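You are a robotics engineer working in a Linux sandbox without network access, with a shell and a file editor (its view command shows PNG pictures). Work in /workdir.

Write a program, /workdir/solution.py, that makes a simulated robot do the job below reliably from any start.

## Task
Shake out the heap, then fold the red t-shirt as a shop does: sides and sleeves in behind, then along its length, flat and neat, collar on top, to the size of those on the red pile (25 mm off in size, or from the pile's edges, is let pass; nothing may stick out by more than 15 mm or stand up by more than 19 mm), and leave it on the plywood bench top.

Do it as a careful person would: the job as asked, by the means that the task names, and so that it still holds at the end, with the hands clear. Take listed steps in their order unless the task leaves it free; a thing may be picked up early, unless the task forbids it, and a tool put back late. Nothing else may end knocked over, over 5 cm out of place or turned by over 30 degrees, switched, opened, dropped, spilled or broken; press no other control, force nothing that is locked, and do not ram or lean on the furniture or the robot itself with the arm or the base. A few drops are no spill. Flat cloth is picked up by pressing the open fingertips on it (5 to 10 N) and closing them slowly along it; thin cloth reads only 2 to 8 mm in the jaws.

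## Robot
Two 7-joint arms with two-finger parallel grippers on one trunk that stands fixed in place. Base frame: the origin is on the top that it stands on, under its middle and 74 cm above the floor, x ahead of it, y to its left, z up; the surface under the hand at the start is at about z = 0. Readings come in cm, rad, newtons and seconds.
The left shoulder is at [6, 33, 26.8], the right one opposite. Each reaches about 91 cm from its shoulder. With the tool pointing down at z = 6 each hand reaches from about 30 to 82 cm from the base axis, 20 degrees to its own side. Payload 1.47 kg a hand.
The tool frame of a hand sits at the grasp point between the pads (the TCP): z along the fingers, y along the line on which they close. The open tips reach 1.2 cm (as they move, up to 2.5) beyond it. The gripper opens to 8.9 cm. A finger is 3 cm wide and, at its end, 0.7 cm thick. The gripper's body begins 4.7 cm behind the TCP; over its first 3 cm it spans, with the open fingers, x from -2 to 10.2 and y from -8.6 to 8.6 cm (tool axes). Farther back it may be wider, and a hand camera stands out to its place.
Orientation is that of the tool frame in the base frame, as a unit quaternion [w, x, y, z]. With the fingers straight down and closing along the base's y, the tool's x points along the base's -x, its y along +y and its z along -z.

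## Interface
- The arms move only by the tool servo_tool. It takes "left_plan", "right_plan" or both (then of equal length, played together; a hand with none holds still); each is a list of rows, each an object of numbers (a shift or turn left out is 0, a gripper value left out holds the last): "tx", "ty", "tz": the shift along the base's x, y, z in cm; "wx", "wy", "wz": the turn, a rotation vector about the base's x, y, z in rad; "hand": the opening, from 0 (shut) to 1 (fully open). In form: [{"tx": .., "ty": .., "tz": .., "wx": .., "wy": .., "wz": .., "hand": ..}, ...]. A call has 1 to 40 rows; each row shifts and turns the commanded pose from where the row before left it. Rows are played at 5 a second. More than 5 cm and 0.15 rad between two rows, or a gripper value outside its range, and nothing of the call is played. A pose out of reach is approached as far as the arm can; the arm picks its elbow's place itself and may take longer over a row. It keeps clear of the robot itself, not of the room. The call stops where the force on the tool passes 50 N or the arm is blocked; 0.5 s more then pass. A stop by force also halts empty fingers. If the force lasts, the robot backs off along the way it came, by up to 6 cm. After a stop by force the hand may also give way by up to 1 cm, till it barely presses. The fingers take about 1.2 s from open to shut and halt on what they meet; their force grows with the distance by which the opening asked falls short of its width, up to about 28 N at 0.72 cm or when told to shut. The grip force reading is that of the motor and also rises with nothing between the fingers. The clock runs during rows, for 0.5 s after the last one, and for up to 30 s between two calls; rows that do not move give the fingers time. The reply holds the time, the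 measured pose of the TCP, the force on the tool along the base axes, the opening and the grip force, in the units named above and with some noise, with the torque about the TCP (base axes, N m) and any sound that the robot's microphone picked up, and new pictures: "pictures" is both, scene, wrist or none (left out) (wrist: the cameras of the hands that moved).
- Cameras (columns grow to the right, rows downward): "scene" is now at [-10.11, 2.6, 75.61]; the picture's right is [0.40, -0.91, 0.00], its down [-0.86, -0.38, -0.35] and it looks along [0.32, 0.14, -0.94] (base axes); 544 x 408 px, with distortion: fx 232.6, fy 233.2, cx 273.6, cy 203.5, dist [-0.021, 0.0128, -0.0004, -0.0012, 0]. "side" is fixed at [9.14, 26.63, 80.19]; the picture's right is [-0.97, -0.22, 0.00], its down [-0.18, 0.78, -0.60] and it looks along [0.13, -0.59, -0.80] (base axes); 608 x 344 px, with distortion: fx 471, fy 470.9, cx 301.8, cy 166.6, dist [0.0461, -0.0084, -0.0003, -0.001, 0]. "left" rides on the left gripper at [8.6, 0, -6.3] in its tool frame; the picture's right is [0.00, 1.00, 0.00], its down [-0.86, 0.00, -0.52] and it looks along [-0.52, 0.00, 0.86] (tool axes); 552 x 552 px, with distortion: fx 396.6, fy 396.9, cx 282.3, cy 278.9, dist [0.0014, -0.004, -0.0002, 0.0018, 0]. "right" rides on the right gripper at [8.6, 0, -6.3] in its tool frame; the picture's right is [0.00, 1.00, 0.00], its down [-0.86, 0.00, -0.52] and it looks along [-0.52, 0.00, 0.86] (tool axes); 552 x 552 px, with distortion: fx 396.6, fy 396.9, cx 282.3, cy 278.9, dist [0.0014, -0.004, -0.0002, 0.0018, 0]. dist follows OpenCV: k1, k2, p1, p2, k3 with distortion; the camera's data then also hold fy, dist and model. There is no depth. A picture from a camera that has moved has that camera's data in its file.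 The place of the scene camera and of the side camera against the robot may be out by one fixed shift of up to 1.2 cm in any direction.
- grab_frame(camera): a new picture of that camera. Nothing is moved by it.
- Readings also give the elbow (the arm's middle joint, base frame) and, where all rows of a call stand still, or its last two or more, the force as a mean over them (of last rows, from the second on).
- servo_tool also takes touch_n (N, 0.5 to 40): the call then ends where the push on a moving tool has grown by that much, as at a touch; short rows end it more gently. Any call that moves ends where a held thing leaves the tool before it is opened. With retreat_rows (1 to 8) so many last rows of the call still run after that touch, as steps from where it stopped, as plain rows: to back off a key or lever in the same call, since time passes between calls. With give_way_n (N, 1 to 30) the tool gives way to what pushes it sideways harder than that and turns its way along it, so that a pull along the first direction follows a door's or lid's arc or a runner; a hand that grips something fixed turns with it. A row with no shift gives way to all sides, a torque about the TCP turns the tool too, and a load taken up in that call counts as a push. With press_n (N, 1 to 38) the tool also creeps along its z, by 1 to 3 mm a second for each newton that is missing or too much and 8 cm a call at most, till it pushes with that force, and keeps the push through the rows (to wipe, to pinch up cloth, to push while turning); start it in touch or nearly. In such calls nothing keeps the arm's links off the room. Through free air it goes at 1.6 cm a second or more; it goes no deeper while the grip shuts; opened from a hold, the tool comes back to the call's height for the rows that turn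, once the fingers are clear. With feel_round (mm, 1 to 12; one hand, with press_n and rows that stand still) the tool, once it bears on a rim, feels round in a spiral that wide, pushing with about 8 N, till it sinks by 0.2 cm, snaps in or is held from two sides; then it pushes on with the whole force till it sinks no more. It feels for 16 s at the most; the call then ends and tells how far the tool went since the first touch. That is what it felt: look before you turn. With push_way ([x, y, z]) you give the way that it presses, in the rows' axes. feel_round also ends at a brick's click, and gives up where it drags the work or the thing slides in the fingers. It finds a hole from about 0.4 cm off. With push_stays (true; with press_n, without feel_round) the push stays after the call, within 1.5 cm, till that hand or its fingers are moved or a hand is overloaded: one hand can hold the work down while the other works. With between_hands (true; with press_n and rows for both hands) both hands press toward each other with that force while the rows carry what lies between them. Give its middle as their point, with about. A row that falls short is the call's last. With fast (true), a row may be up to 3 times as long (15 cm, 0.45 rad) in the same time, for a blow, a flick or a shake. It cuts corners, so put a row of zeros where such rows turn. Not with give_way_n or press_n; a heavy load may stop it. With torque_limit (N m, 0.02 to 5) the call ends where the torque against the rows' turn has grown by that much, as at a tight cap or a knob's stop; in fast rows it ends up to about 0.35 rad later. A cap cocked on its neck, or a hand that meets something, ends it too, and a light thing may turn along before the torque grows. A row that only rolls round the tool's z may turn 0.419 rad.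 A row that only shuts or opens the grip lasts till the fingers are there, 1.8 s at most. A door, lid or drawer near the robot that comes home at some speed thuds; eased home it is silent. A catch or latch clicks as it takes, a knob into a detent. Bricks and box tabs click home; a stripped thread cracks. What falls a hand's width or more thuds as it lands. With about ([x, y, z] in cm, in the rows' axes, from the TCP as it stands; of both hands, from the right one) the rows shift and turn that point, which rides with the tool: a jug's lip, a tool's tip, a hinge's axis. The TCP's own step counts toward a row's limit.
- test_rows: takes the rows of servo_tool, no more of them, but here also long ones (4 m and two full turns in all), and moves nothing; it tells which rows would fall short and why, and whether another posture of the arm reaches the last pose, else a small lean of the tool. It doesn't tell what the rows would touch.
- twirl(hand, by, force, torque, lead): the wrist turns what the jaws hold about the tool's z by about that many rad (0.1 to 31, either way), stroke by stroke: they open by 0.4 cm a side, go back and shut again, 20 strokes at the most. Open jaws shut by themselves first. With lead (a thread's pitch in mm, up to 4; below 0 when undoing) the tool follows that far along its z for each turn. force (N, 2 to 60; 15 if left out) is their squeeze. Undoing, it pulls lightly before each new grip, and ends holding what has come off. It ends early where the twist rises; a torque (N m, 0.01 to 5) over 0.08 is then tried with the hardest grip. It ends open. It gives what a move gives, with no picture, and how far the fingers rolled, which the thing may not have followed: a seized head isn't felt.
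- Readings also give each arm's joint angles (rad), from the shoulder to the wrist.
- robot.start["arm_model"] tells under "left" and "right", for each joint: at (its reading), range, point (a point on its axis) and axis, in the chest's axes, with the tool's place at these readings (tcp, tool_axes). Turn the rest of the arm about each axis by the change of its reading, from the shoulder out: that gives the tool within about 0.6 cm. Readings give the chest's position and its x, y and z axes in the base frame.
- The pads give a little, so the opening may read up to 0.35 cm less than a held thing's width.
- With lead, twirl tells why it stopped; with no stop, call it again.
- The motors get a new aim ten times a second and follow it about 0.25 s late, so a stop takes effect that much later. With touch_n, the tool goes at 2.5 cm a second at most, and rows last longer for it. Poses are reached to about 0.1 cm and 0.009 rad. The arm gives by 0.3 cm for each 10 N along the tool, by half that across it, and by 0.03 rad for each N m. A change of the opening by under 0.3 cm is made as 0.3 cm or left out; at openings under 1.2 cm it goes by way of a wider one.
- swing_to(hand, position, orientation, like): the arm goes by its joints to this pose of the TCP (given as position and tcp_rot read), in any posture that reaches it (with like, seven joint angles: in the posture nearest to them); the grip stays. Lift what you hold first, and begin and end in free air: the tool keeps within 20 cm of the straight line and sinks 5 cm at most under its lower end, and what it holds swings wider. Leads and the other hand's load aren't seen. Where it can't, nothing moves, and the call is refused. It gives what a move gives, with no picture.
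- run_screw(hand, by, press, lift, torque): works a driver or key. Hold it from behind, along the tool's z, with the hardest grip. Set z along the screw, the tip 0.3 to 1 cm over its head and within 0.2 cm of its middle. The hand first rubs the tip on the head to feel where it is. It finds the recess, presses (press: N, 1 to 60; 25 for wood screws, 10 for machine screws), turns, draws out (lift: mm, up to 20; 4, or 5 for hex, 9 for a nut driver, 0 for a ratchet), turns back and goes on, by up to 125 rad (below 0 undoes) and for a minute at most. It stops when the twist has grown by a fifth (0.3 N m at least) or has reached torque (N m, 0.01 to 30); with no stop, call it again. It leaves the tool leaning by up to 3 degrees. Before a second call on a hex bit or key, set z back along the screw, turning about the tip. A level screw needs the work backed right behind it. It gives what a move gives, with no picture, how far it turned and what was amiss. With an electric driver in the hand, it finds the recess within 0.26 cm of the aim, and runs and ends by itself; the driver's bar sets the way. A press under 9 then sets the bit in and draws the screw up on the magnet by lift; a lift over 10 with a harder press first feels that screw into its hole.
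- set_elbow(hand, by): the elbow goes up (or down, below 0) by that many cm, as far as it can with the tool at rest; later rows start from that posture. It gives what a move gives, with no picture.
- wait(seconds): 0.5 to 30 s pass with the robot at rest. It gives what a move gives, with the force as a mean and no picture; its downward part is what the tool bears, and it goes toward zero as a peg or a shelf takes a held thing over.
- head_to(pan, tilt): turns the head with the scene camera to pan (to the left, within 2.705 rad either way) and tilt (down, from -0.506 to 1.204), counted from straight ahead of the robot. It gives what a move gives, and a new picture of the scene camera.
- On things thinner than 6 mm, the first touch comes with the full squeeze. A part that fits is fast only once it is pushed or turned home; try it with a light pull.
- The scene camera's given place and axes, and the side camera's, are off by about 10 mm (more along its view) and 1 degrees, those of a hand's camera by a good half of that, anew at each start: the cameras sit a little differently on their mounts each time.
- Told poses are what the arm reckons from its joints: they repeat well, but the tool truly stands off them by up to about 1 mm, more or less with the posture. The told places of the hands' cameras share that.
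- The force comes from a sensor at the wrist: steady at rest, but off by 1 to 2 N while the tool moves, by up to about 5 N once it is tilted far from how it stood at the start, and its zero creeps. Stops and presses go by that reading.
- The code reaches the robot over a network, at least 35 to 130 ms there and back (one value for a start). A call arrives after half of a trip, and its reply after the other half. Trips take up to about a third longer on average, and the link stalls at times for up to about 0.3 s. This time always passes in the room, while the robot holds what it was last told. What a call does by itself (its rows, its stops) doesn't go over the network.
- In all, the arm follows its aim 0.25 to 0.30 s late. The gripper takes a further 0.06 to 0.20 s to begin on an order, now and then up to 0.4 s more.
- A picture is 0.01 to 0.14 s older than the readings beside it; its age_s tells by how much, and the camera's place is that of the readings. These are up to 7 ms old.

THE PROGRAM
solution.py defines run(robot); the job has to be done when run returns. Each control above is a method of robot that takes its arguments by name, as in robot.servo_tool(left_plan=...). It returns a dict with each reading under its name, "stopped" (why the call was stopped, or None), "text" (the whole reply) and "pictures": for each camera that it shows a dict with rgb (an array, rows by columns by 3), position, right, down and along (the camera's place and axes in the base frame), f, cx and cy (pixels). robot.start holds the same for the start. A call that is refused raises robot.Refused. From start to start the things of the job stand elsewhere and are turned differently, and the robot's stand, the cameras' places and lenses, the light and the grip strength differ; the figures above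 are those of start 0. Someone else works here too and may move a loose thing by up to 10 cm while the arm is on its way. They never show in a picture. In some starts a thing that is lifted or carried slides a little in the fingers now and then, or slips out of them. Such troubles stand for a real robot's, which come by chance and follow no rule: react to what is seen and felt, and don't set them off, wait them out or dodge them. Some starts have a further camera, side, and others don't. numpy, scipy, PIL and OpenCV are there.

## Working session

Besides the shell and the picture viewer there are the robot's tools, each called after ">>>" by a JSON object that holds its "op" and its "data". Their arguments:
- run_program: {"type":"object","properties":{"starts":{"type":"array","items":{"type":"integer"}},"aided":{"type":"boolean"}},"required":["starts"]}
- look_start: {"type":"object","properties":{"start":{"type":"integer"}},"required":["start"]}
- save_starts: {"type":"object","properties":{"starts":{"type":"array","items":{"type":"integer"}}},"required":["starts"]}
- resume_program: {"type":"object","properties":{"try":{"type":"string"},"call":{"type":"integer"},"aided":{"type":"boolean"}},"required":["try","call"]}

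Start 0 reads:
clock: 0.0
left_position: [46.29, 0.26, 26.45]
left_tcp_rot: [0.001, 0.0, 1.0, -0.001]
left_wrist_force: [0.0, 0.0, 0.0]
left_wrist_torque: [0.0, 0.0, 0.0]
left_grip_width: 8.88
left_grasp_force: 0.1
left_joint angles: [0.483, 0.145, 0.215, 1.765, -0.033, 1.232, -2.436]
left_elbow: [13.72, 27.69, 54.99]
right_position: [41.41, -33.73, 29.61]
right_tcp_rot: [0.0, 0.0, 1.0, 0.0]
right_wrist_force: [0.0, 0.0, 0.0]
right_wrist_torque: [0.0, 0.0, 0.0]
right_grip_width: 8.88
right_grasp_force: 0.1
right_joint angles: [-1.025, -0.646, 0.766, 2.234, 0.436, 1.419, 2.704]
right_elbow: [1.49, -18.6, 52.48]
chest position: [0.01, -0.02, 26.8]
chest axes: [[1.0, 0.0, 0.0], [0.0, 1.0, 0.0], [0.0, 0.0, 1.0]]
head pan, tilt: [0.415, 1.213]
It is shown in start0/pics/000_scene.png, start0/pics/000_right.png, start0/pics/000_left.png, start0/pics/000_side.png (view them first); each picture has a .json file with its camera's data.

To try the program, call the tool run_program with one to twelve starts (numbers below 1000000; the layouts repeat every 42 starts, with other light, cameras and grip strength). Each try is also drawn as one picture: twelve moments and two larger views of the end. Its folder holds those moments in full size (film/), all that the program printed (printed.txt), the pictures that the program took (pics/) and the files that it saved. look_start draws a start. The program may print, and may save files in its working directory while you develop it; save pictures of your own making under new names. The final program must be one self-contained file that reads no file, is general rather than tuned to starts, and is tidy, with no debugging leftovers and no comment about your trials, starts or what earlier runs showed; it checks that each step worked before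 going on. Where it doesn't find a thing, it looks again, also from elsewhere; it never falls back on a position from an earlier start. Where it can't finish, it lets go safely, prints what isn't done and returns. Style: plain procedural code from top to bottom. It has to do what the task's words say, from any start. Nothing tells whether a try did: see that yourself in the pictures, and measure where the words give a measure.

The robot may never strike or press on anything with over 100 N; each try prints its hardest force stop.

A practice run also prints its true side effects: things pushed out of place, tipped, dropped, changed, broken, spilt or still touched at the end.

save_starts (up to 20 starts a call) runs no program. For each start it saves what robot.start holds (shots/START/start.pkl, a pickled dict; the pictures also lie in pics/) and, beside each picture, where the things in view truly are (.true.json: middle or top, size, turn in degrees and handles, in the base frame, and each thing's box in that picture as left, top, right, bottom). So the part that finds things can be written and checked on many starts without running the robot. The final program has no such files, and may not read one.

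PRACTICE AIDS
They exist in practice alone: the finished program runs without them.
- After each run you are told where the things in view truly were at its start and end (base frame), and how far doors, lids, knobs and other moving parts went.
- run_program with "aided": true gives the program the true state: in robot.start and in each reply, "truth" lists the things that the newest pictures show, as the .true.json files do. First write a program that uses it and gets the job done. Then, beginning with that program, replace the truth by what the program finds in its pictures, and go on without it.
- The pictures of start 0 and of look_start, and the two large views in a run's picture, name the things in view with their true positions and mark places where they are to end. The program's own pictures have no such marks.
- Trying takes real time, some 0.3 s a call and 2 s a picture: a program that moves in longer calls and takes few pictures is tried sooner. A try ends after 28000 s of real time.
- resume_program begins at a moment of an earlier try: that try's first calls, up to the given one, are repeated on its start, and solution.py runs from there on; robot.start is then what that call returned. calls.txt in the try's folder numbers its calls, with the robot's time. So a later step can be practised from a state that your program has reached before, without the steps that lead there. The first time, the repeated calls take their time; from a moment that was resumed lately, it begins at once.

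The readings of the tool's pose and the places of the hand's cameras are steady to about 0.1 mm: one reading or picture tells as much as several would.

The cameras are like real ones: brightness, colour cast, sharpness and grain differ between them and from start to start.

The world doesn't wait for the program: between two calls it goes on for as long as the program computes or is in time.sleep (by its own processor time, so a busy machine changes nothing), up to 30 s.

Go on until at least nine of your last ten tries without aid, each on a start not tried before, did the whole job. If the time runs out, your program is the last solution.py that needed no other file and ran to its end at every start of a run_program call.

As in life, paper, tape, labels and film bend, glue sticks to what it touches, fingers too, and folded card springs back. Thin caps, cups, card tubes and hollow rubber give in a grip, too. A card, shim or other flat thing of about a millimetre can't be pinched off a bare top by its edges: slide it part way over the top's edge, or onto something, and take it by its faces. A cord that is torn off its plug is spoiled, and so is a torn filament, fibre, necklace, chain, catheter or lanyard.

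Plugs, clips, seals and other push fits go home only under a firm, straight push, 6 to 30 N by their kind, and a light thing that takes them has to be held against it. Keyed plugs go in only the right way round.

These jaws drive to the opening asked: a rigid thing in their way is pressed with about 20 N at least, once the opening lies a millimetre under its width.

```bash
cd /workdir; ls -laR . | head -60; nproc; free -g; python3 -c "import numpy, scipy, cv2, PIL; print(numpy.__version__, scipy.__version__, cv2.__version__, PIL.__version__)"; python3 --version
```

```text
.:
total 16
drwxr-xr-x  4 agent agent 4096 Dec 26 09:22 .
drwxr-xr-x 22 root  root  4096 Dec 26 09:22 ..
drwxr-xr-x  2 agent agent 4096 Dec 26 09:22 pics
drwxr-xr-x  3 agent agent 4096 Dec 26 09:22 start0

./pics:
total 8
drwxr-xr-x 2 agent agent 4096 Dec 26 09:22 .
drwxr-xr-x 4 agent agent 4096 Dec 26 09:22 ..

./start0:
total 12
drwxr-xr-x 3 agent agent 4096 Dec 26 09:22 .
drwxr-xr-x 4 agent agent 4096 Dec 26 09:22 ..
drwxr-xr-x 2 agent agent 4096 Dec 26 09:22 pics

./start0/pics:
total 1212
drwxr-xr-x 2 agent agent   4096 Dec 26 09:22 .
drwxr-xr-x 3 agent agent   4096 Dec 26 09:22 ..
-rw-r--r-- 1 agent agent    270 Jan  1  1970 000_left.json
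-rw-r--r-- 1 agent agent 364709 Jan  1  1970 000_left.png
-rw-r--r-- 1 agent agent    268 Jan  1  1970 000_right.json
-rw-r--r-- 1 agent agent 262647 Jan  1  1970 000_right.png
-rw-r--r-- 1 agent agent    272 Jan  1  1970 000_scene.json
-rw-r--r-- 1 agent agent 284010 Jan  1  1970 000_scene.png
-rw-r--r-- 1 agent agent    274 Jan  1  1970 000_side.json
-rw-r--r-- 1 agent agent 294310 Jan  1  1970 000_side.png
2
               total        used        free      shared  buff/cache   available
Mem:               3           0           3           0           0           3
Swap:              0           0           0
2.3.5 1.16.1 4.12.0 12.3.0
Python 3.13.15
```

View /workdir/start0/pics/000_scene.png

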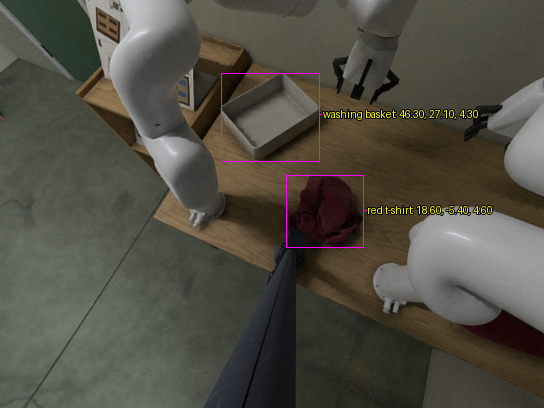

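View /workdir/start0/pics/000_right.png

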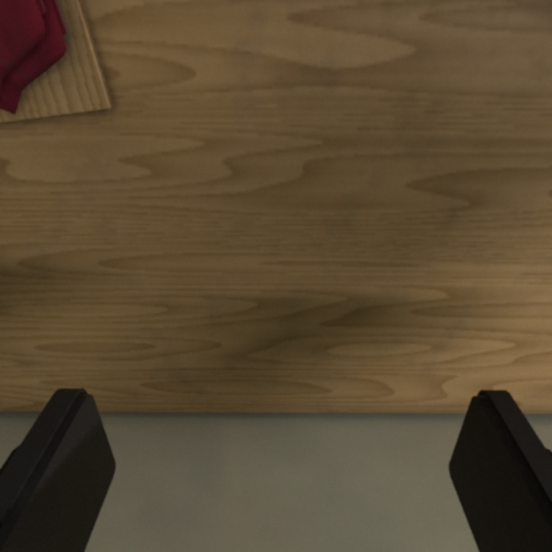

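View /workdir/start0/pics/000_left.png

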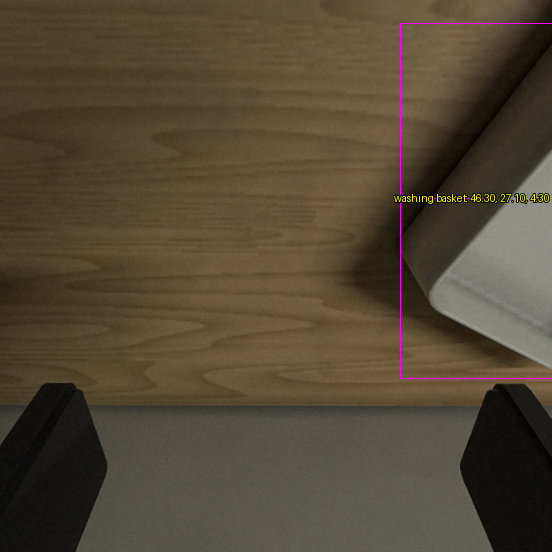

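View /workdir/start0/pics/000_side.png

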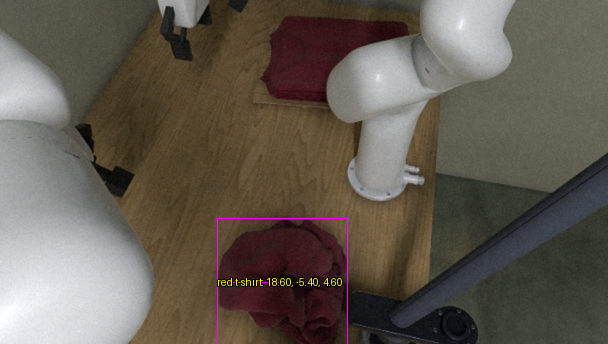

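>>> {"op": "save_starts", "data": {"starts": [0,1,2,3,4,5,6,7,8,9,10,11,12,13,14,15,16,17,18,19]}}

```text
shots/0: start.pkl, pics/000_scene.true.json, pics/000_right.true.json, pics/000_left.true.json, pics/000_side.true.json
shots/1: start.pkl, pics/000_scene.true.json, pics/000_right.true.json, pics/000_left.true.json, pics/000_side.true.json
shots/2: start.pkl, pics/000_scene.true.json, pics/000_right.true.json, pics/000_left.true.json, pics/000_side.true.json
shots/3: start.pkl, pics/000_scene.true.json, pics/000_right.true.json, pics/000_left.true.json, pics/000_side.true.json
shots/4: start.pkl, pics/000_scene.true.json, pics/000_right.true.json, pics/000_left.true.json, pics/000_side.true.json
shots/5: start.pkl, pics/000_scene.true.json, pics/000_right.true.json, pics/000_left.true.json, pics/000_side.true.json
shots/6: start.pkl, pics/000_scene.true.json, pics/000_right.true.json, pics/000_left.true.json, pics/000_side.true.json
shots/7: start.pkl, pics/000_scene.true.json, pics/000_right.true.json, pics/000_left.true.json, pics/000_side.true.json
shots/8: start.pkl, pics/000_scene.true.json, pics/000_right.true.json, pics/000_left.true.json, pics/000_side.true.json
shots/9: start.pkl, pics/000_scene.true.json, pics/000_right.true.json, pics/000_left.true.json, pics/000_side.true.json
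shots/10: start.pkl, pics/000_scene.true.json, pics/000_right.true.json, pics/000_left.true.json, pics/000_side.true.json
shots/11: start.pkl, pics/000_scene.true.json, pics/000_right.true.json, pics/000_left.true.json, pics/000_side.true.json
shots/12: start.pkl, pics/000_scene.true.json, pics/000_right.true.json, pics/000_left.true.json, pics/000_side.true.json
shots/13: start.pkl, pics/000_scene.true.json, pics/000_right.true.json, pics/000_left.true.json, pics/000_side.true.json
shots/14: start.pkl, pics/000_scene.true.json, pics/000_right.true.json, pics/000_left.true.json, pics/000_side.true.json
shots/15: start.pkl, pics/000_scene.true.json, pics/000_right.true.json, pics/000_left.true.json, pics/000_side.true.json
shots/16: start.pkl, pics/000_scene.true.json, pics/000_right.true.json, pics/000_left.true.json, pics/000_side.true.json
shots/17: start.pkl, pics/000_scene.true.json, pics/000_right.true.json, pics/000_left.true.json, pics/000_side.true.json
shots/18: start.pkl, pics/000_scene.true.json, pics/000_right.true.json, pics/000_left.true.json, pics/000_side.true.json
shots/19: start.pkl, pics/000_scene.true.json, pics/000_right.true.json, pics/000_left.true.json, pics/000_side.true.json
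```

```bash
cd /workdir; cat start0/pics/*.json; ls -R shots | head -40
```

```text
{"position": [37.57, 0.27, 32.72], "right": [0.0004, 1.0, -0.0013], "down": [0.8548, 0.0003, 0.5189], "along": [0.5189, -0.0014, -0.8548], "f": 396.6, "cx": 282.3, "cy": 278.9, "fy": 396.9, "dist": [0.0014, -0.004, -0.0002, 0.0018, 0], "model": "radial", "age_s": 0.037}{"position": [32.72, -33.81, 35.98], "right": [0.0, 1.0, 0.0003], "down": [0.8557, -0.0002, 0.5175], "along": [0.5175, 0.0002, -0.8557], "f": 396.6, "cx": 282.3, "cy": 278.9, "fy": 396.9, "dist": [0.0014, -0.004, -0.0002, 0.0018, 0], "model": "radial", "age_s": 0.031}{"position": [-10.11, 2.6, 75.61], "right": [0.404, -0.9148, 0.0], "down": [-0.8569, -0.3784, -0.3501], "along": [0.3202, 0.1414, -0.9367], "f": 232.6, "cx": 273.6, "cy": 203.5, "fy": 233.2, "dist": [-0.021, 0.0128, -0.0004, -0.0012, 0], "model": "radial", "age_s": 0.048}{"position": [9.14, 26.63, 80.19], "right": [-0.9745, -0.2242, 0.0], "down": [-0.1792, 0.7787, -0.6012], "along": [0.1348, -0.5859, -0.7991], "f": 471.0, "cx": 301.8, "cy": 166.6, "fy": 470.9, "dist": [0.0461, -0.0084, -0.0003, -0.001, 0], "model": "radial", "age_s": 0.047}shots:
0
1
10
11
12
13
14
15
16
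17
18
19
2
3
4
5
6
7
8
9

shots/0:
pics
start.pkl

shots/0/pics:
000_left.json
000_left.png
000_left.true.json
000_right.json
000_right.png
000_right.true.json
000_scene.json
000_scene.png
000_scene.true.json
000_side.json
000_side.png
000_side.true.json
```

>>> {"op": "save_starts", "data": {"starts": [20,21,22,23,24,25,26,27,28,29]}}

```text
shots/20: start.pkl, pics/000_scene.true.json, pics/000_right.true.json, pics/000_left.true.json, pics/000_side.true.json
shots/21: start.pkl, pics/000_scene.true.json, pics/000_right.true.json, pics/000_left.true.json, pics/000_side.true.json
shots/22: start.pkl, pics/000_scene.true.json, pics/000_right.true.json, pics/000_left.true.json, pics/000_side.true.json
shots/23: start.pkl, pics/000_scene.true.json, pics/000_right.true.json, pics/000_left.true.json, pics/000_side.true.json
shots/24: start.pkl, pics/000_scene.true.json, pics/000_right.true.json, pics/000_left.true.json, pics/000_side.true.json
shots/25: start.pkl, pics/000_scene.true.json, pics/000_right.true.json, pics/000_left.true.json, pics/000_side.true.json
shots/26: start.pkl, pics/000_scene.true.json, pics/000_right.true.json, pics/000_left.true.json, pics/000_side.true.json
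shots/27: start.pkl, pics/000_scene.true.json, pics/000_right.true.json, pics/000_left.true.json, pics/000_side.true.json
shots/28: start.pkl, pics/000_scene.true.json, pics/000_right.true.json, pics/000_left.true.json, pics/000_side.true.json
shots/29: start.pkl, pics/000_scene.true.json, pics/000_right.true.json, pics/000_left.true.json, pics/000_side.true.json
```

```bash
cd /workdir; python3 -c "
import pickle, json
s=pickle.load(open('shots/0/start.pkl','rb'))
for k,v in s.items():
    if k=='pictures':
        for c,p in v.items(): print(c,{a:(b if a!='rgb' else b.shape) for a,b in p.items()})
    else: print(k, ':', v)
"; for i in 0 1 2; do for f in shots/$i/pics/*.true.json; do echo $f; cat $f; echo; done; done
```

```text
stopped : None
text : clock: 0.0
left_position: [46.29, 0.26, 26.45]
left_tcp_rot: [0.001, 0.0, 1.0, -0.001]
left_wrist_force: [0.0, 0.0, 0.0]
left_wrist_torque: [0.0, 0.0, 0.0]
left_grip_width: 8.88
left_grasp_force: 0.1
left_joint angles: [0.483, 0.145, 0.215, 1.765, -0.033, 1.232, -2.436]
left_elbow: [13.72, 27.69, 54.99]
right_position: [41.41, -33.73, 29.61]
right_tcp_rot: [0.0, 0.0, 1.0, 0.0]
right_wrist_force: [0.0, 0.0, 0.0]
right_wrist_torque: [0.0, 0.0, 0.0]
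right_grip_width: 8.88
right_grasp_force: 0.1
right_joint angles: [-1.025, -0.646, 0.766, 2.234, 0.436, 1.419, 2.704]
right_elbow: [1.49, -18.6, 52.48]
chest position: [0.01, -0.02, 26.8]
chest axes: [[1.0, 0.0, 0.0], [0.0, 1.0, 0.0], [0.0, 0.0, 1.0]]
head pan, tilt: [0.415, 1.213]
clock : 0.0
left_position : [46.29, 0.26, 26.45]
left_tcp_rot : [0.001, 0.0, 1.0, -0.001]
left_wrist_force : [0.0, 0.0, 0.0]
left_wrist_torque : [0.0, 0.0, 0.0]
left_grip_width : 8.88
left_grasp_force : 0.1
left_joint angles : [0.483, 0.145, 0.215, 1.765, -0.033, 1.232, -2.436]
left_elbow : [13.72, 27.69, 54.99]
right_position : [41.41, -33.73, 29.61]
right_tcp_rot : [0.0, 0.0, 1.0, 0.0]
right_wrist_force : [0.0, 0.0, 0.0]
right_wrist_torque : [0.0, 0.0, 0.0]
right_grip_width : 8.88
right_grasp_force : 0.1
right_joint angles : [-1.025, -0.646, 0.766, 2.234, 0.436, 1.419, 2.704]
right_elbow : [1.49, -18.6, 52.48]
chest position : [0.01, -0.02, 26.8]
chest axes : [[1.0, 0.0, 0.0], [0.0, 1.0, 0.0], [0.0, 0.0, 1.0]]
head pan, tilt : [0.415, 1.213]
scene {'position': array([-10.11,   2.6 ,  75.61]), 'right': array([ 0.404 , -0.9148,  0.    ]), 'down': array([-0.8569, -0.3784, -0.3501]), 'along': array([ 0.3202,  0.1414, -0.9367]), 'f': 232.6, 'cx': 273.6, 'cy': 203.5, 'fy': 233.2, 'dist': array([-0.021 ,  0.0128, -0.0004, -0.0012,  0.    ]), 'model': 'radial', 'age_s': 0.048, 'rgb': (408, 544, 3)}
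right {'position': array([ 32.72, -33.81,  35.98]), 'right': array([0.e+00, 1.e+00, 3.e-04]), 'down': array([ 8.557e-01, -2.000e-04,  5.175e-01]), 'along': array([ 5.175e-01,  2.000e-04, -8.557e-01]), 'f': 396.6, 'cx': 282.3, 'cy': 278.9, 'fy': 396.9, 'dist': array([ 0.0014, -0.004 , -0.0002,  0.0018,  0.    ]), 'model': 'radial', 'age_s': 0.031, 'rgb': (552, 552, 3)}
left {'position': array([37.57,  0.27, 32.72]), 'right': array([ 4.0e-04,  1.0e+00, -1.3e-03]), 'down': array([8.548e-01, 3.000e-04, 5.189e-01]), 'along': array([ 0.5189, -0.0014, -0.8548]), 'f': 396.6, 'cx': 282.3, 'cy': 278.9, 'fy': 396.9, 'dist': array([ 0.0014, -0.004 , -0.0002,  0.0018,  0.    ]), 'model': 'radial', 'age_s': 0.037, 'rgb': (552, 552, 3)}
side {'position': array([ 9.14, 26.63, 80.19]), 'right': array([-0.9745, -0.2242,  0.    ]), 'down': array([-0.1792,  0.7787, -0.6012]), 'along': array([ 0.1348, -0.5859, -0.7991]), 'f': 471.0, 'cx': 301.8, 'cy': 166.6, 'fy': 470.9, 'dist': array([ 0.0461, -0.0084, -0.0003, -0.001 ,  0.    ]), 'model': 'radial', 'age_s': 0.047, 'rgb': (344, 608, 3)}
arm_model : {'left': {'at': [0.48311, 0.14556, 0.21433, 1.76383, -0.03264, 1.2329, -2.43631], 'range': [[-3.05433, 3.05433], [-2.02458, 2.05949], [-3.05433, 3.05433], [-0.05236, 3.15905], [-3.05433, 3.05433], [-1.65806, 3.10669], [-3.05433, 3.05433]], 'point': [[6.0, 33.0, 0.0], [6.0, 33.0, 0.0], [9.76, 31.03, 28.99], [13.74, 27.68, 28.25], [40.45, 5.23, 24.3], [40.45, 5.23, 24.3], [46.26, 0.28, 14.62]], 'axis': [[0.0, 0.0, -1.0], [0.4646, 0.8855, 0.0], [-0.1285, 0.0674, -0.9894], [0.6403, 0.7675, -0.0309], [-0.7186, 0.6127, 0.3289], [0.6488, 0.7609, 0.0], [-0.0022, 0.0018, 1.0]], 'slides': [False, False, False, False, False, False, False], 'tcp': [46.29, 0.26, -0.36], 'tool_axes': [[-1.0, 0.0008, -0.0022],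 [0.0008, 1.0, -0.0018], [0.0022, -0.0018, -1.0]]}, 'right': {'at': [-1.02486, -0.6456, 0.76655, 2.23385, 0.43581, 1.41983, 2.70299], 'range': [[-3.05433, 3.05433], [-2.02458, 2.05949], [-3.05433, 3.05433], [-0.05236, 3.15905], [-3.05433, 3.05433], [-1.65806, 3.10669], [-3.05433, 3.05433]], 'point': [[6.0, -33.0, 0.0], [6.0, -33.0, 0.0], [-3.15, -17.93, 23.41], [1.53, -18.62, 25.68], [34.52, -30.5, 27.49], [34.52, -30.5, 27.49], [41.41, -33.73, 17.79]], 'axis': [[0.0, 0.0, 1.0], [0.8546, 0.5192, 0.0], [-0.3124, 0.5143, 0.7987], [0.328, 0.8475, -0.4174], [0.8949, -0.4202, -0.15], [0.425, 0.9052, 0.0], [0.0004, -0.0002, -1.0]], 'slides': [False, False, False, False, False, False, False], 'tcp': [41.41, -33.74, 2.81], 'tool_axes': [[-1.0, 0.0003, -0.0004], [0.0003, 1.0, -0.0002], [0.0004, -0.0002, -1.0]]}}
shots/0/pics/000_left.true.json
{"time_s": 0.0, "things": [{"name": "plywood bench top", "top": [34.0, -22.0, 0.0], "size": [138.0, 78.0], "yaw": -90.0}, {"name": "red t-shirt", "centre": [18.6, -5.4, 4.6], "corners": [[10.6, -14.9, 0.5], [23.2, -17.1, 1.0], [27.4, 3.2, 6.8], [9.1, 4.8, 1.5]], "top_z": 14.1, "own_corners": [[8.8, -1.1, 0.2], [12.0, -3.0, 0.2], [9.0, -9.3, 3.0], [9.1, -8.0, 0.4]], "lies_open": 0.13, "neck": [24.5, -7.5, 7.9]}, {"name": "washing basket", "centre": [46.3, 27.1, 4.3], "size": [30.0, 23.0, 8.5], "yaw": 151.0, "tilt": 0, "foot_top_z": [0.0, 8.5], "box": [400, 23, 568, 378]}]}
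shots/0/pics/000_right.true.json
{"time_s": 0.0, "things": [{"name": "plywood bench top", "top": [34.0, -22.0, 0.0], "size": [138.0, 78.0], "yaw": -90.0}, {"name": "red t-shirt", "centre": [18.6, -5.4, 4.6], "corners": [[10.6, -14.9, 0.5], [23.2, -17.1, 1.0], [27.4, 3.2, 6.8], [9.1, 4.8, 1.5]], "top_z": 14.1, "own_corners": [[8.8, -1.1, 0.2], [12.0, -3.0, 0.2], [9.0, -9.3, 3.0], [9.1, -8.0, 0.4]], "lies_open": 0.13, "neck": [24.5, -7.5, 7.9]}, {"name": "washing basket", "centre": [46.3, 27.1, 4.3], "size": [30.0, 23.0, 8.5], "yaw": 151.0, "tilt": 0, "foot_top_z": [0.0, 8.5]}]}
shots/0/pics/000_scene.true.json
{"time_s": 0.0, "things": [{"name": "plywood bench top", "top": [34.0, -22.0, 0.0], "size": [138.0, 78.0], "yaw": -90.0}, {"name": "red t-shirt", "centre": [18.6, -5.4, 4.6], "corners": [[10.6, -14.9, 0.5], [23.2, -17.1, 1.0], [27.4, 3.2, 6.8], [9.1, 4.8, 1.5]], "top_z": 14.1, "own_corners": [[8.8, -1.1, 0.2], [12.0, -3.0, 0.2], [9.0, -9.3, 3.0], [9.1, -8.0, 0.4]], "lies_open": 0.13, "neck": [24.5, -7.5, 7.9], "box": [286, 175, 363, 247]}, {"name": "washing basket", "centre": [46.3, 27.1, 4.3], "size": [30.0, 23.0, 8.5], "yaw": 151.0, "tilt": 0, "foot_top_z": [0.0, 8.5], "box": [221, 73, 319, 161]}]}
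shots/0/pics/000_side.true.json
{"time_s": 0.0, "things": [{"name": "plywood bench top", "top": [34.0, -22.0, 0.0], "size": [138.0, 78.0], "yaw": -90.0}, {"name": "red t-shirt", "centre": [18.6, -5.4, 4.6], "corners": [[10.6, -14.9, 0.5], [23.2, -17.1, 1.0], [27.4, 3.2, 6.8], [9.1, 4.8, 1.5]], "top_z": 14.1, "own_corners": [[8.8, -1.1, 0.2], [12.0, -3.0, 0.2], [9.0, -9.3, 3.0], [9.1, -8.0, 0.4]], "lies_open": 0.13, "neck": [24.5, -7.5, 7.9], "box": [217, 218, 347, 346]}, {"name": "washing basket", "centre": [46.3, 27.1, 4.3], "size": [30.0, 23.0, 8.5], "yaw": 151.0, "tilt": 0, "foot_top_z": [0.0, 8.5]}]}
shots/1/pics/000_left.true.json
{"time_s": 0.0, "things": [{"name": "plywood bench top", "top": [34.0, -27.0, 0.0], "size": [138.0, 78.0], "yaw": -90.0}, {"name": "red t-shirt", "centre": [18.7, -10.4, 4.6], "corners": [[10.6, -19.9, 0.5], [23.2, -22.1, 1.0], [27.4, -1.8, 6.8], [9.1, -0.2, 1.5]], "top_z": 14.1, "own_corners": [[8.8, -6.1, 0.2], [12.0, -8.0, 0.2], [9.0, -14.3, 3.0], [9.1, -13.0, 0.4]], "lies_open": 0.13, "neck": [24.5, -12.5, 7.9], "box": [88, -6, 286, 33]}, {"name": "folded red t-shirt", "centre": [21.9, -69.8, 3.7], "size": [28.6, 37.2, 2.0], "yaw": -84.0, "tilt": 0, "foot_top_z": [2.8, 4.7]}, {"name": "folded red t-shirt", "centre": [23.3, -68.7, 1.7], "size": [28.6, 37.2, 2.0], "yaw": -87.0, "tilt": 0, "foot_top_z": [0.4, 3.0]}, {"name": "shirt board", "centre": [22.5, -69.4, 0.4], "size": [30.0, 37.0, 0.8], "yaw": -85.0, "tilt": 0, "foot_top_z": [0.0, 0.8]}, {"name": "washing basket", "centre": [34.3, 27.9, 4.3], "size": [30.0, 23.0, 8.5], "yaw": -176.0, "tilt": 0, "foot_top_z": [0.0, 8.5], "box": [467, -6, 568, 282]}]}
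shots/1/pics/000_right.true.json
{"time_s": 0.0, "things": [{"name": "plywood bench top", "top": [34.0, -27.0, 0.0], "size": [138.0, 78.0], "yaw": -90.0}, {"name": "red t-shirt", "centre": [18.7, -10.4, 4.6], "corners": [[10.6, -19.9, 0.5], [23.2, -22.1, 1.0], [27.4, -1.8, 6.8], [9.1, -0.2, 1.5]], "top_z": 14.1, "own_corners": [[8.8, -6.1, 0.2], [12.0, -8.0, 0.2], [9.0, -14.3, 3.0], [9.1, -13.0, 0.4]], "lies_open": 0.13, "neck": [24.5, -12.5, 7.9]}, {"name": "folded red t-shirt", "centre": [21.9, -69.8, 3.7], "size": [28.6, 37.2, 2.0], "yaw": -84.0, "tilt": 0, "foot_top_z": [2.8, 4.7], "box": [-1, -5, 72, 69]}, {"name": "folded red t-shirt", "centre": [23.3, -68.7, 1.7], "size": [28.6, 37.2, 2.0], "yaw": -87.0, "tilt": 0, "foot_top_z": [0.4, 3.0], "box": [-1, -6, 112, 82]}, {"name": "shirt board", "centre": [22.5, -69.4, 0.4], "size": [30.0, 37.0, 0.8], "yaw": -85.0, "tilt": 0, "foot_top_z": [0.0, 0.8], "box": [-1, -6, 160, 95]}, {"name": "washing basket", "centre": [34.3, 27.9, 4.3], "size": [30.0, 23.0, 8.5], "yaw": -176.0, "tilt": 0, "foot_top_z": [0.0, 8.5]}]}
shots/1/pics/000_scene.true.json
{"time_s": 0.0, "things": [{"name": "plywood bench top", "top": [34.0, -27.0, 0.0], "size": [138.0, 78.0], "yaw": -90.0}, {"name": "red t-shirt", "centre": [18.7, -10.4, 4.6], "corners": [[10.6, -19.9, 0.5], [23.2, -22.1, 1.0], [27.4, -1.8, 6.8], [9.1, -0.2, 1.5]], "top_z": 14.1, "own_corners": [[8.8, -6.1, 0.2], [12.0, -8.0, 0.2], [9.0, -14.3, 3.0], [9.1, -13.0, 0.4]], "lies_open": 0.13, "neck": [24.5, -12.5, 7.9], "box": [295, 193, 380, 275]}, {"name": "folded red t-shirt", "centre": [21.9, -69.8, 3.7], "size": [28.6, 37.2, 2.0], "yaw": -84.0, "tilt": 0, "foot_top_z": [2.8, 4.7], "box": [510, 305, 546, 345]}, {"name": "folded red t-shirt", "centre": [23.3, -68.7, 1.7], "size":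 [28.6, 37.2, 2.0], "yaw": -87.0, "tilt": 0, "foot_top_z": [0.4, 3.0], "box": [501, 315, 517, 336]}, {"name": "shirt board", "centre": [22.5, -69.4, 0.4], "size": [30.0, 37.0, 0.8], "yaw": -85.0, "tilt": 0, "foot_top_z": [0.0, 0.8], "box": [494, 318, 546, 346]}, {"name": "washing basket", "centre": [34.3, 27.9, 4.3], "size": [30.0, 23.0, 8.5], "yaw": -176.0, "tilt": 0, "foot_top_z": [0.0, 8.5], "box": [177, 112, 271, 212]}]}
shots/1/pics/000_side.true.json
{"time_s": 0.0, "things": [{"name": "plywood bench top", "top": [34.0, -27.0, 0.0], "size": [138.0, 78.0], "yaw": -90.0}, {"name": "red t-shirt", "centre": [18.7, -10.4, 4.6], "corners": [[10.6, -19.9, 0.5], [23.2, -22.1, 1.0], [27.4, -1.8, 6.8], [9.1, -0.2, 1.5]], "top_z": 14.1, "own_corners": [[8.8, -6.1, 0.2], [12.0, -8.0, 0.2], [9.0, -14.3, 3.0], [9.1, -13.0, 0.4]], "lies_open": 0.13, "neck": [24.5, -12.5, 7.9], "box": [228, 185, 379, 291]}, {"name": "folded red t-shirt", "centre": [21.9, -69.8, 3.7], "size": [28.6, 37.2, 2.0], "yaw": -84.0, "tilt": 0, "foot_top_z": [2.8, 4.7], "box": [72, 60, 244, 144]}, {"name": "folded red t-shirt", "centre": [23.3, -68.7, 1.7], "size": [28.6, 37.2, 2.0], "yaw": -87.0, "tilt": 0, "foot_top_z": [0.4, 3.0], "box": [74, 102, 244, 154]}, {"name": "shirt board", "centre": [22.5, -69.4, 0.4], "size": [30.0, 37.0, 0.8], "yaw": -85.0, "tilt": 0, "foot_top_z": [0.0, 0.8], "box": [63, 106, 252, 169]}, {"name": "washing basket", "centre": [34.3, 27.9, 4.3], "size": [30.0, 23.0, 8.5], "yaw": -176.0, "tilt": 0, "foot_top_z": [0.0, 8.5]}]}
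shots/2/pics/000_left.true.json
{"time_s": 0.0, "things": [{"name": "plywood bench top", "top": [34.0, -27.0, 0.0], "size": [138.0, 78.0], "yaw": -90.0}, {"name": "red t-shirt", "centre": [19.4, -11.6, 4.6], "corners": [[10.7, -20.2, 6.8], [28.9, -21.8, 1.5], [27.4, -2.1, 0.5], [14.8, 0.1, 1.0]], "top_z": 14.1, "own_corners": [[29.2, -15.9, 0.2], [26.0, -14.0, 0.2], [29.0, -7.7, 3.0], [28.9, -9.0, 0.4]], "lies_open": 0.12, "neck": [13.5, -9.5, 7.9]}, {"name": "washing basket", "centre": [33.4, 15.3, 4.3], "size": [30.0, 23.0, 8.5], "yaw": 176.0, "tilt": 0, "foot_top_z": [0.0, 8.5], "box": [421, -6, 568, 237]}, {"name": "folded red t-shirt", "centre": [16.5, -68.6, 3.7], "size": [28.6, 37.2, 2.0], "yaw": -83.0, "tilt": 0, "foot_top_z": [2.8, 4.7]}, {"name": "folded red t-shirt", "centre": [18.0, -67.3, 1.7], "size": [28.6, 37.2, 2.0], "yaw": -86.0, "tilt": 0, "foot_top_z": [0.4, 3.0]}, {"name": "shirt board", "centre": [17.2, -68.1, 0.4], "size": [30.0, 37.0, 0.8], "yaw": -84.0, "tilt": 0, "foot_top_z": [0.0, 0.8]}]}
shots/2/pics/000_right.true.json
{"time_s": 0.0, "things": [{"name": "plywood bench top", "top": [34.0, -27.0, 0.0], "size": [138.0, 78.0], "yaw": -90.0}, {"name": "red t-shirt", "centre": [19.4, -11.6, 4.6], "corners": [[10.7, -20.2, 6.8], [28.9, -21.8, 1.5], [27.4, -2.1, 0.5], [14.8, 0.1, 1.0]], "top_z": 14.1, "own_corners": [[29.2, -15.9, 0.2], [26.0, -14.0, 0.2], [29.0, -7.7, 3.0], [28.9, -9.0, 0.4]], "lies_open": 0.12, "neck": [13.5, -9.5, 7.9]}, {"name": "washing basket", "centre": [33.4, 15.3, 4.3], "size": [30.0, 23.0, 8.5], "yaw": 176.0, "tilt": 0, "foot_top_z": [0.0, 8.5]}, {"name": "folded red t-shirt", "centre": [16.5, -68.6, 3.7], "size": [28.6, 37.2, 2.0], "yaw": -83.0, "tilt": 0, "foot_top_z": [2.8, 4.7], "box": [-1, -6, 287, 118]}, {"name": "folded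 red t-shirt", "centre": [18.0, -67.3, 1.7], "size": [28.6, 37.2, 2.0], "yaw": -86.0, "tilt": 0, "foot_top_z": [0.4, 3.0], "box": [61, -6, 288, 117]}, {"name": "shirt board", "centre": [17.2, -68.1, 0.4], "size": [30.0, 37.0, 0.8], "yaw": -84.0, "tilt": 0, "foot_top_z": [0.0, 0.8], "box": [-1, -6, 306, 131]}]}
shots/2/pics/000_scene.true.json
{"time_s": 0.0, "things": [{"name": "plywood bench top", "top": [34.0, -27.0, 0.0], "size": [138.0, 78.0], "yaw": -90.0}, {"name": "red t-shirt", "centre": [19.4, -11.6, 4.6], "corners": [[10.7, -20.2, 6.8], [28.9, -21.8, 1.5], [27.4, -2.1, 0.5], [14.8, 0.1, 1.0]], "top_z": 14.1, "own_corners": [[29.2, -15.9, 0.2], [26.0, -14.0, 0.2], [29.0, -7.7, 3.0], [28.9, -9.0, 0.4]], "lies_open": 0.12, "neck": [13.5, -9.5, 7.9], "box": [291, 185, 379, 257]}, {"name": "washing basket", "centre": [33.4, 15.3, 4.3], "size": [30.0, 23.0, 8.5], "yaw": 176.0, "tilt": 0, "foot_top_z": [0.0, 8.5], "box": [201, 106, 302, 215]}, {"name": "folded red t-shirt", "centre": [16.5, -68.6, 3.7], "size": [28.6, 37.2, 2.0], "yaw": -83.0, "tilt": 0, "foot_top_z": [2.8, 4.7], "box": [505, 291, 546, 339]}, {"name": "folded red t-shirt", "centre": [18.0, -67.3, 1.7], "size": [28.6, 37.2, 2.0], "yaw": -86.0, "tilt": 0, "foot_top_z": [0.4, 3.0], "box": [496, 294, 519, 331]}, {"name": "shirt board", "centre": [17.2, -68.1, 0.4], "size": [30.0, 37.0, 0.8], "yaw": -84.0, "tilt": 0, "foot_top_z": [0.0, 0.8], "box": [490, 202, 527, 336]}]}
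shots/2/pics/000_side.true.json
{"time_s": 0.0, "things": [{"name": "plywood bench top", "top": [34.0, -27.0, 0.0], "size": [138.0, 78.0], "yaw": -90.0}, {"name": "red t-shirt", "centre": [19.4, -11.6, 4.6], "corners": [[10.7, -20.2, 6.8], [28.9, -21.8, 1.5], [27.4, -2.1, 0.5], [14.8, 0.1, 1.0]], "top_z": 14.1, "own_corners": [[29.2, -15.9, 0.2], [26.0, -14.0, 0.2], [29.0, -7.7, 3.0], [28.9, -9.0, 0.4]], "lies_open": 0.12, "neck": [13.5, -9.5, 7.9], "box": [245, 139, 341, 241]}, {"name": "washing basket", "centre": [33.4, 15.3, 4.3], "size": [30.0, 23.0, 8.5], "yaw": 176.0, "tilt": 0, "foot_top_z": [0.0, 8.5], "box": [322, 80, 480, 198]}, {"name": "folded red t-shirt", "centre": [16.5, -68.6, 3.7], "size": [28.6, 37.2, 2.0], "yaw": -83.0, "tilt": 0, "foot_top_z": [2.8, 4.7], "box": [-20, 296, 147, 349]}, {"name": "folded red t-shirt", "centre": [18.0, -67.3, 1.7], "size": [28.6, 37.2, 2.0], "yaw": -86.0, "tilt": 0, "foot_top_z": [0.4, 3.0], "box": [44, 299, 108, 332]}, {"name": "shirt board", "centre": [17.2, -68.1, 0.4], "size": [30.0, 37.0, 0.8], "yaw": -84.0, "tilt": 0, "foot_top_z": [0.0, 0.8], "box": [42, 295, 151, 348]}]}
```

>>> {"op": "save_starts", "data": {"starts": [30,31,32,33,34,35,36,37,38,39,40,41]}}

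```text
shots/30: start.pkl, pics/000_scene.true.json, pics/000_right.true.json, pics/000_left.true.json, pics/000_side.true.json
shots/31: start.pkl, pics/000_scene.true.json, pics/000_right.true.json, pics/000_left.true.json, pics/000_side.true.json
shots/32: start.pkl, pics/000_scene.true.json, pics/000_right.true.json, pics/000_left.true.json, pics/000_side.true.json
shots/33: start.pkl, pics/000_scene.true.json, pics/000_right.true.json, pics/000_left.true.json, pics/000_side.true.json
shots/34: start.pkl, pics/000_scene.true.json, pics/000_right.true.json, pics/000_left.true.json, pics/000_side.true.json
shots/35: start.pkl, pics/000_scene.true.json, pics/000_right.true.json, pics/000_left.true.json, pics/000_side.true.json
shots/36: start.pkl, pics/000_scene.true.json, pics/000_right.true.json, pics/000_left.true.json, pics/000_side.true.json
shots/37: start.pkl, pics/000_scene.true.json, pics/000_right.true.json, pics/000_left.true.json, pics/000_side.true.json
shots/38: start.pkl, pics/000_scene.true.json, pics/000_right.true.json, pics/000_left.true.json, pics/000_side.true.json
shots/39: start.pkl, pics/000_scene.true.json, pics/000_right.true.json, pics/000_left.true.json, pics/000_side.true.json
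shots/40: start.pkl, pics/000_scene.true.json, pics/000_right.true.json, pics/000_left.true.json, pics/000_side.true.json
shots/41: start.pkl, pics/000_scene.true.json, pics/000_right.true.json, pics/000_left.true.json, pics/000_side.true.json
```

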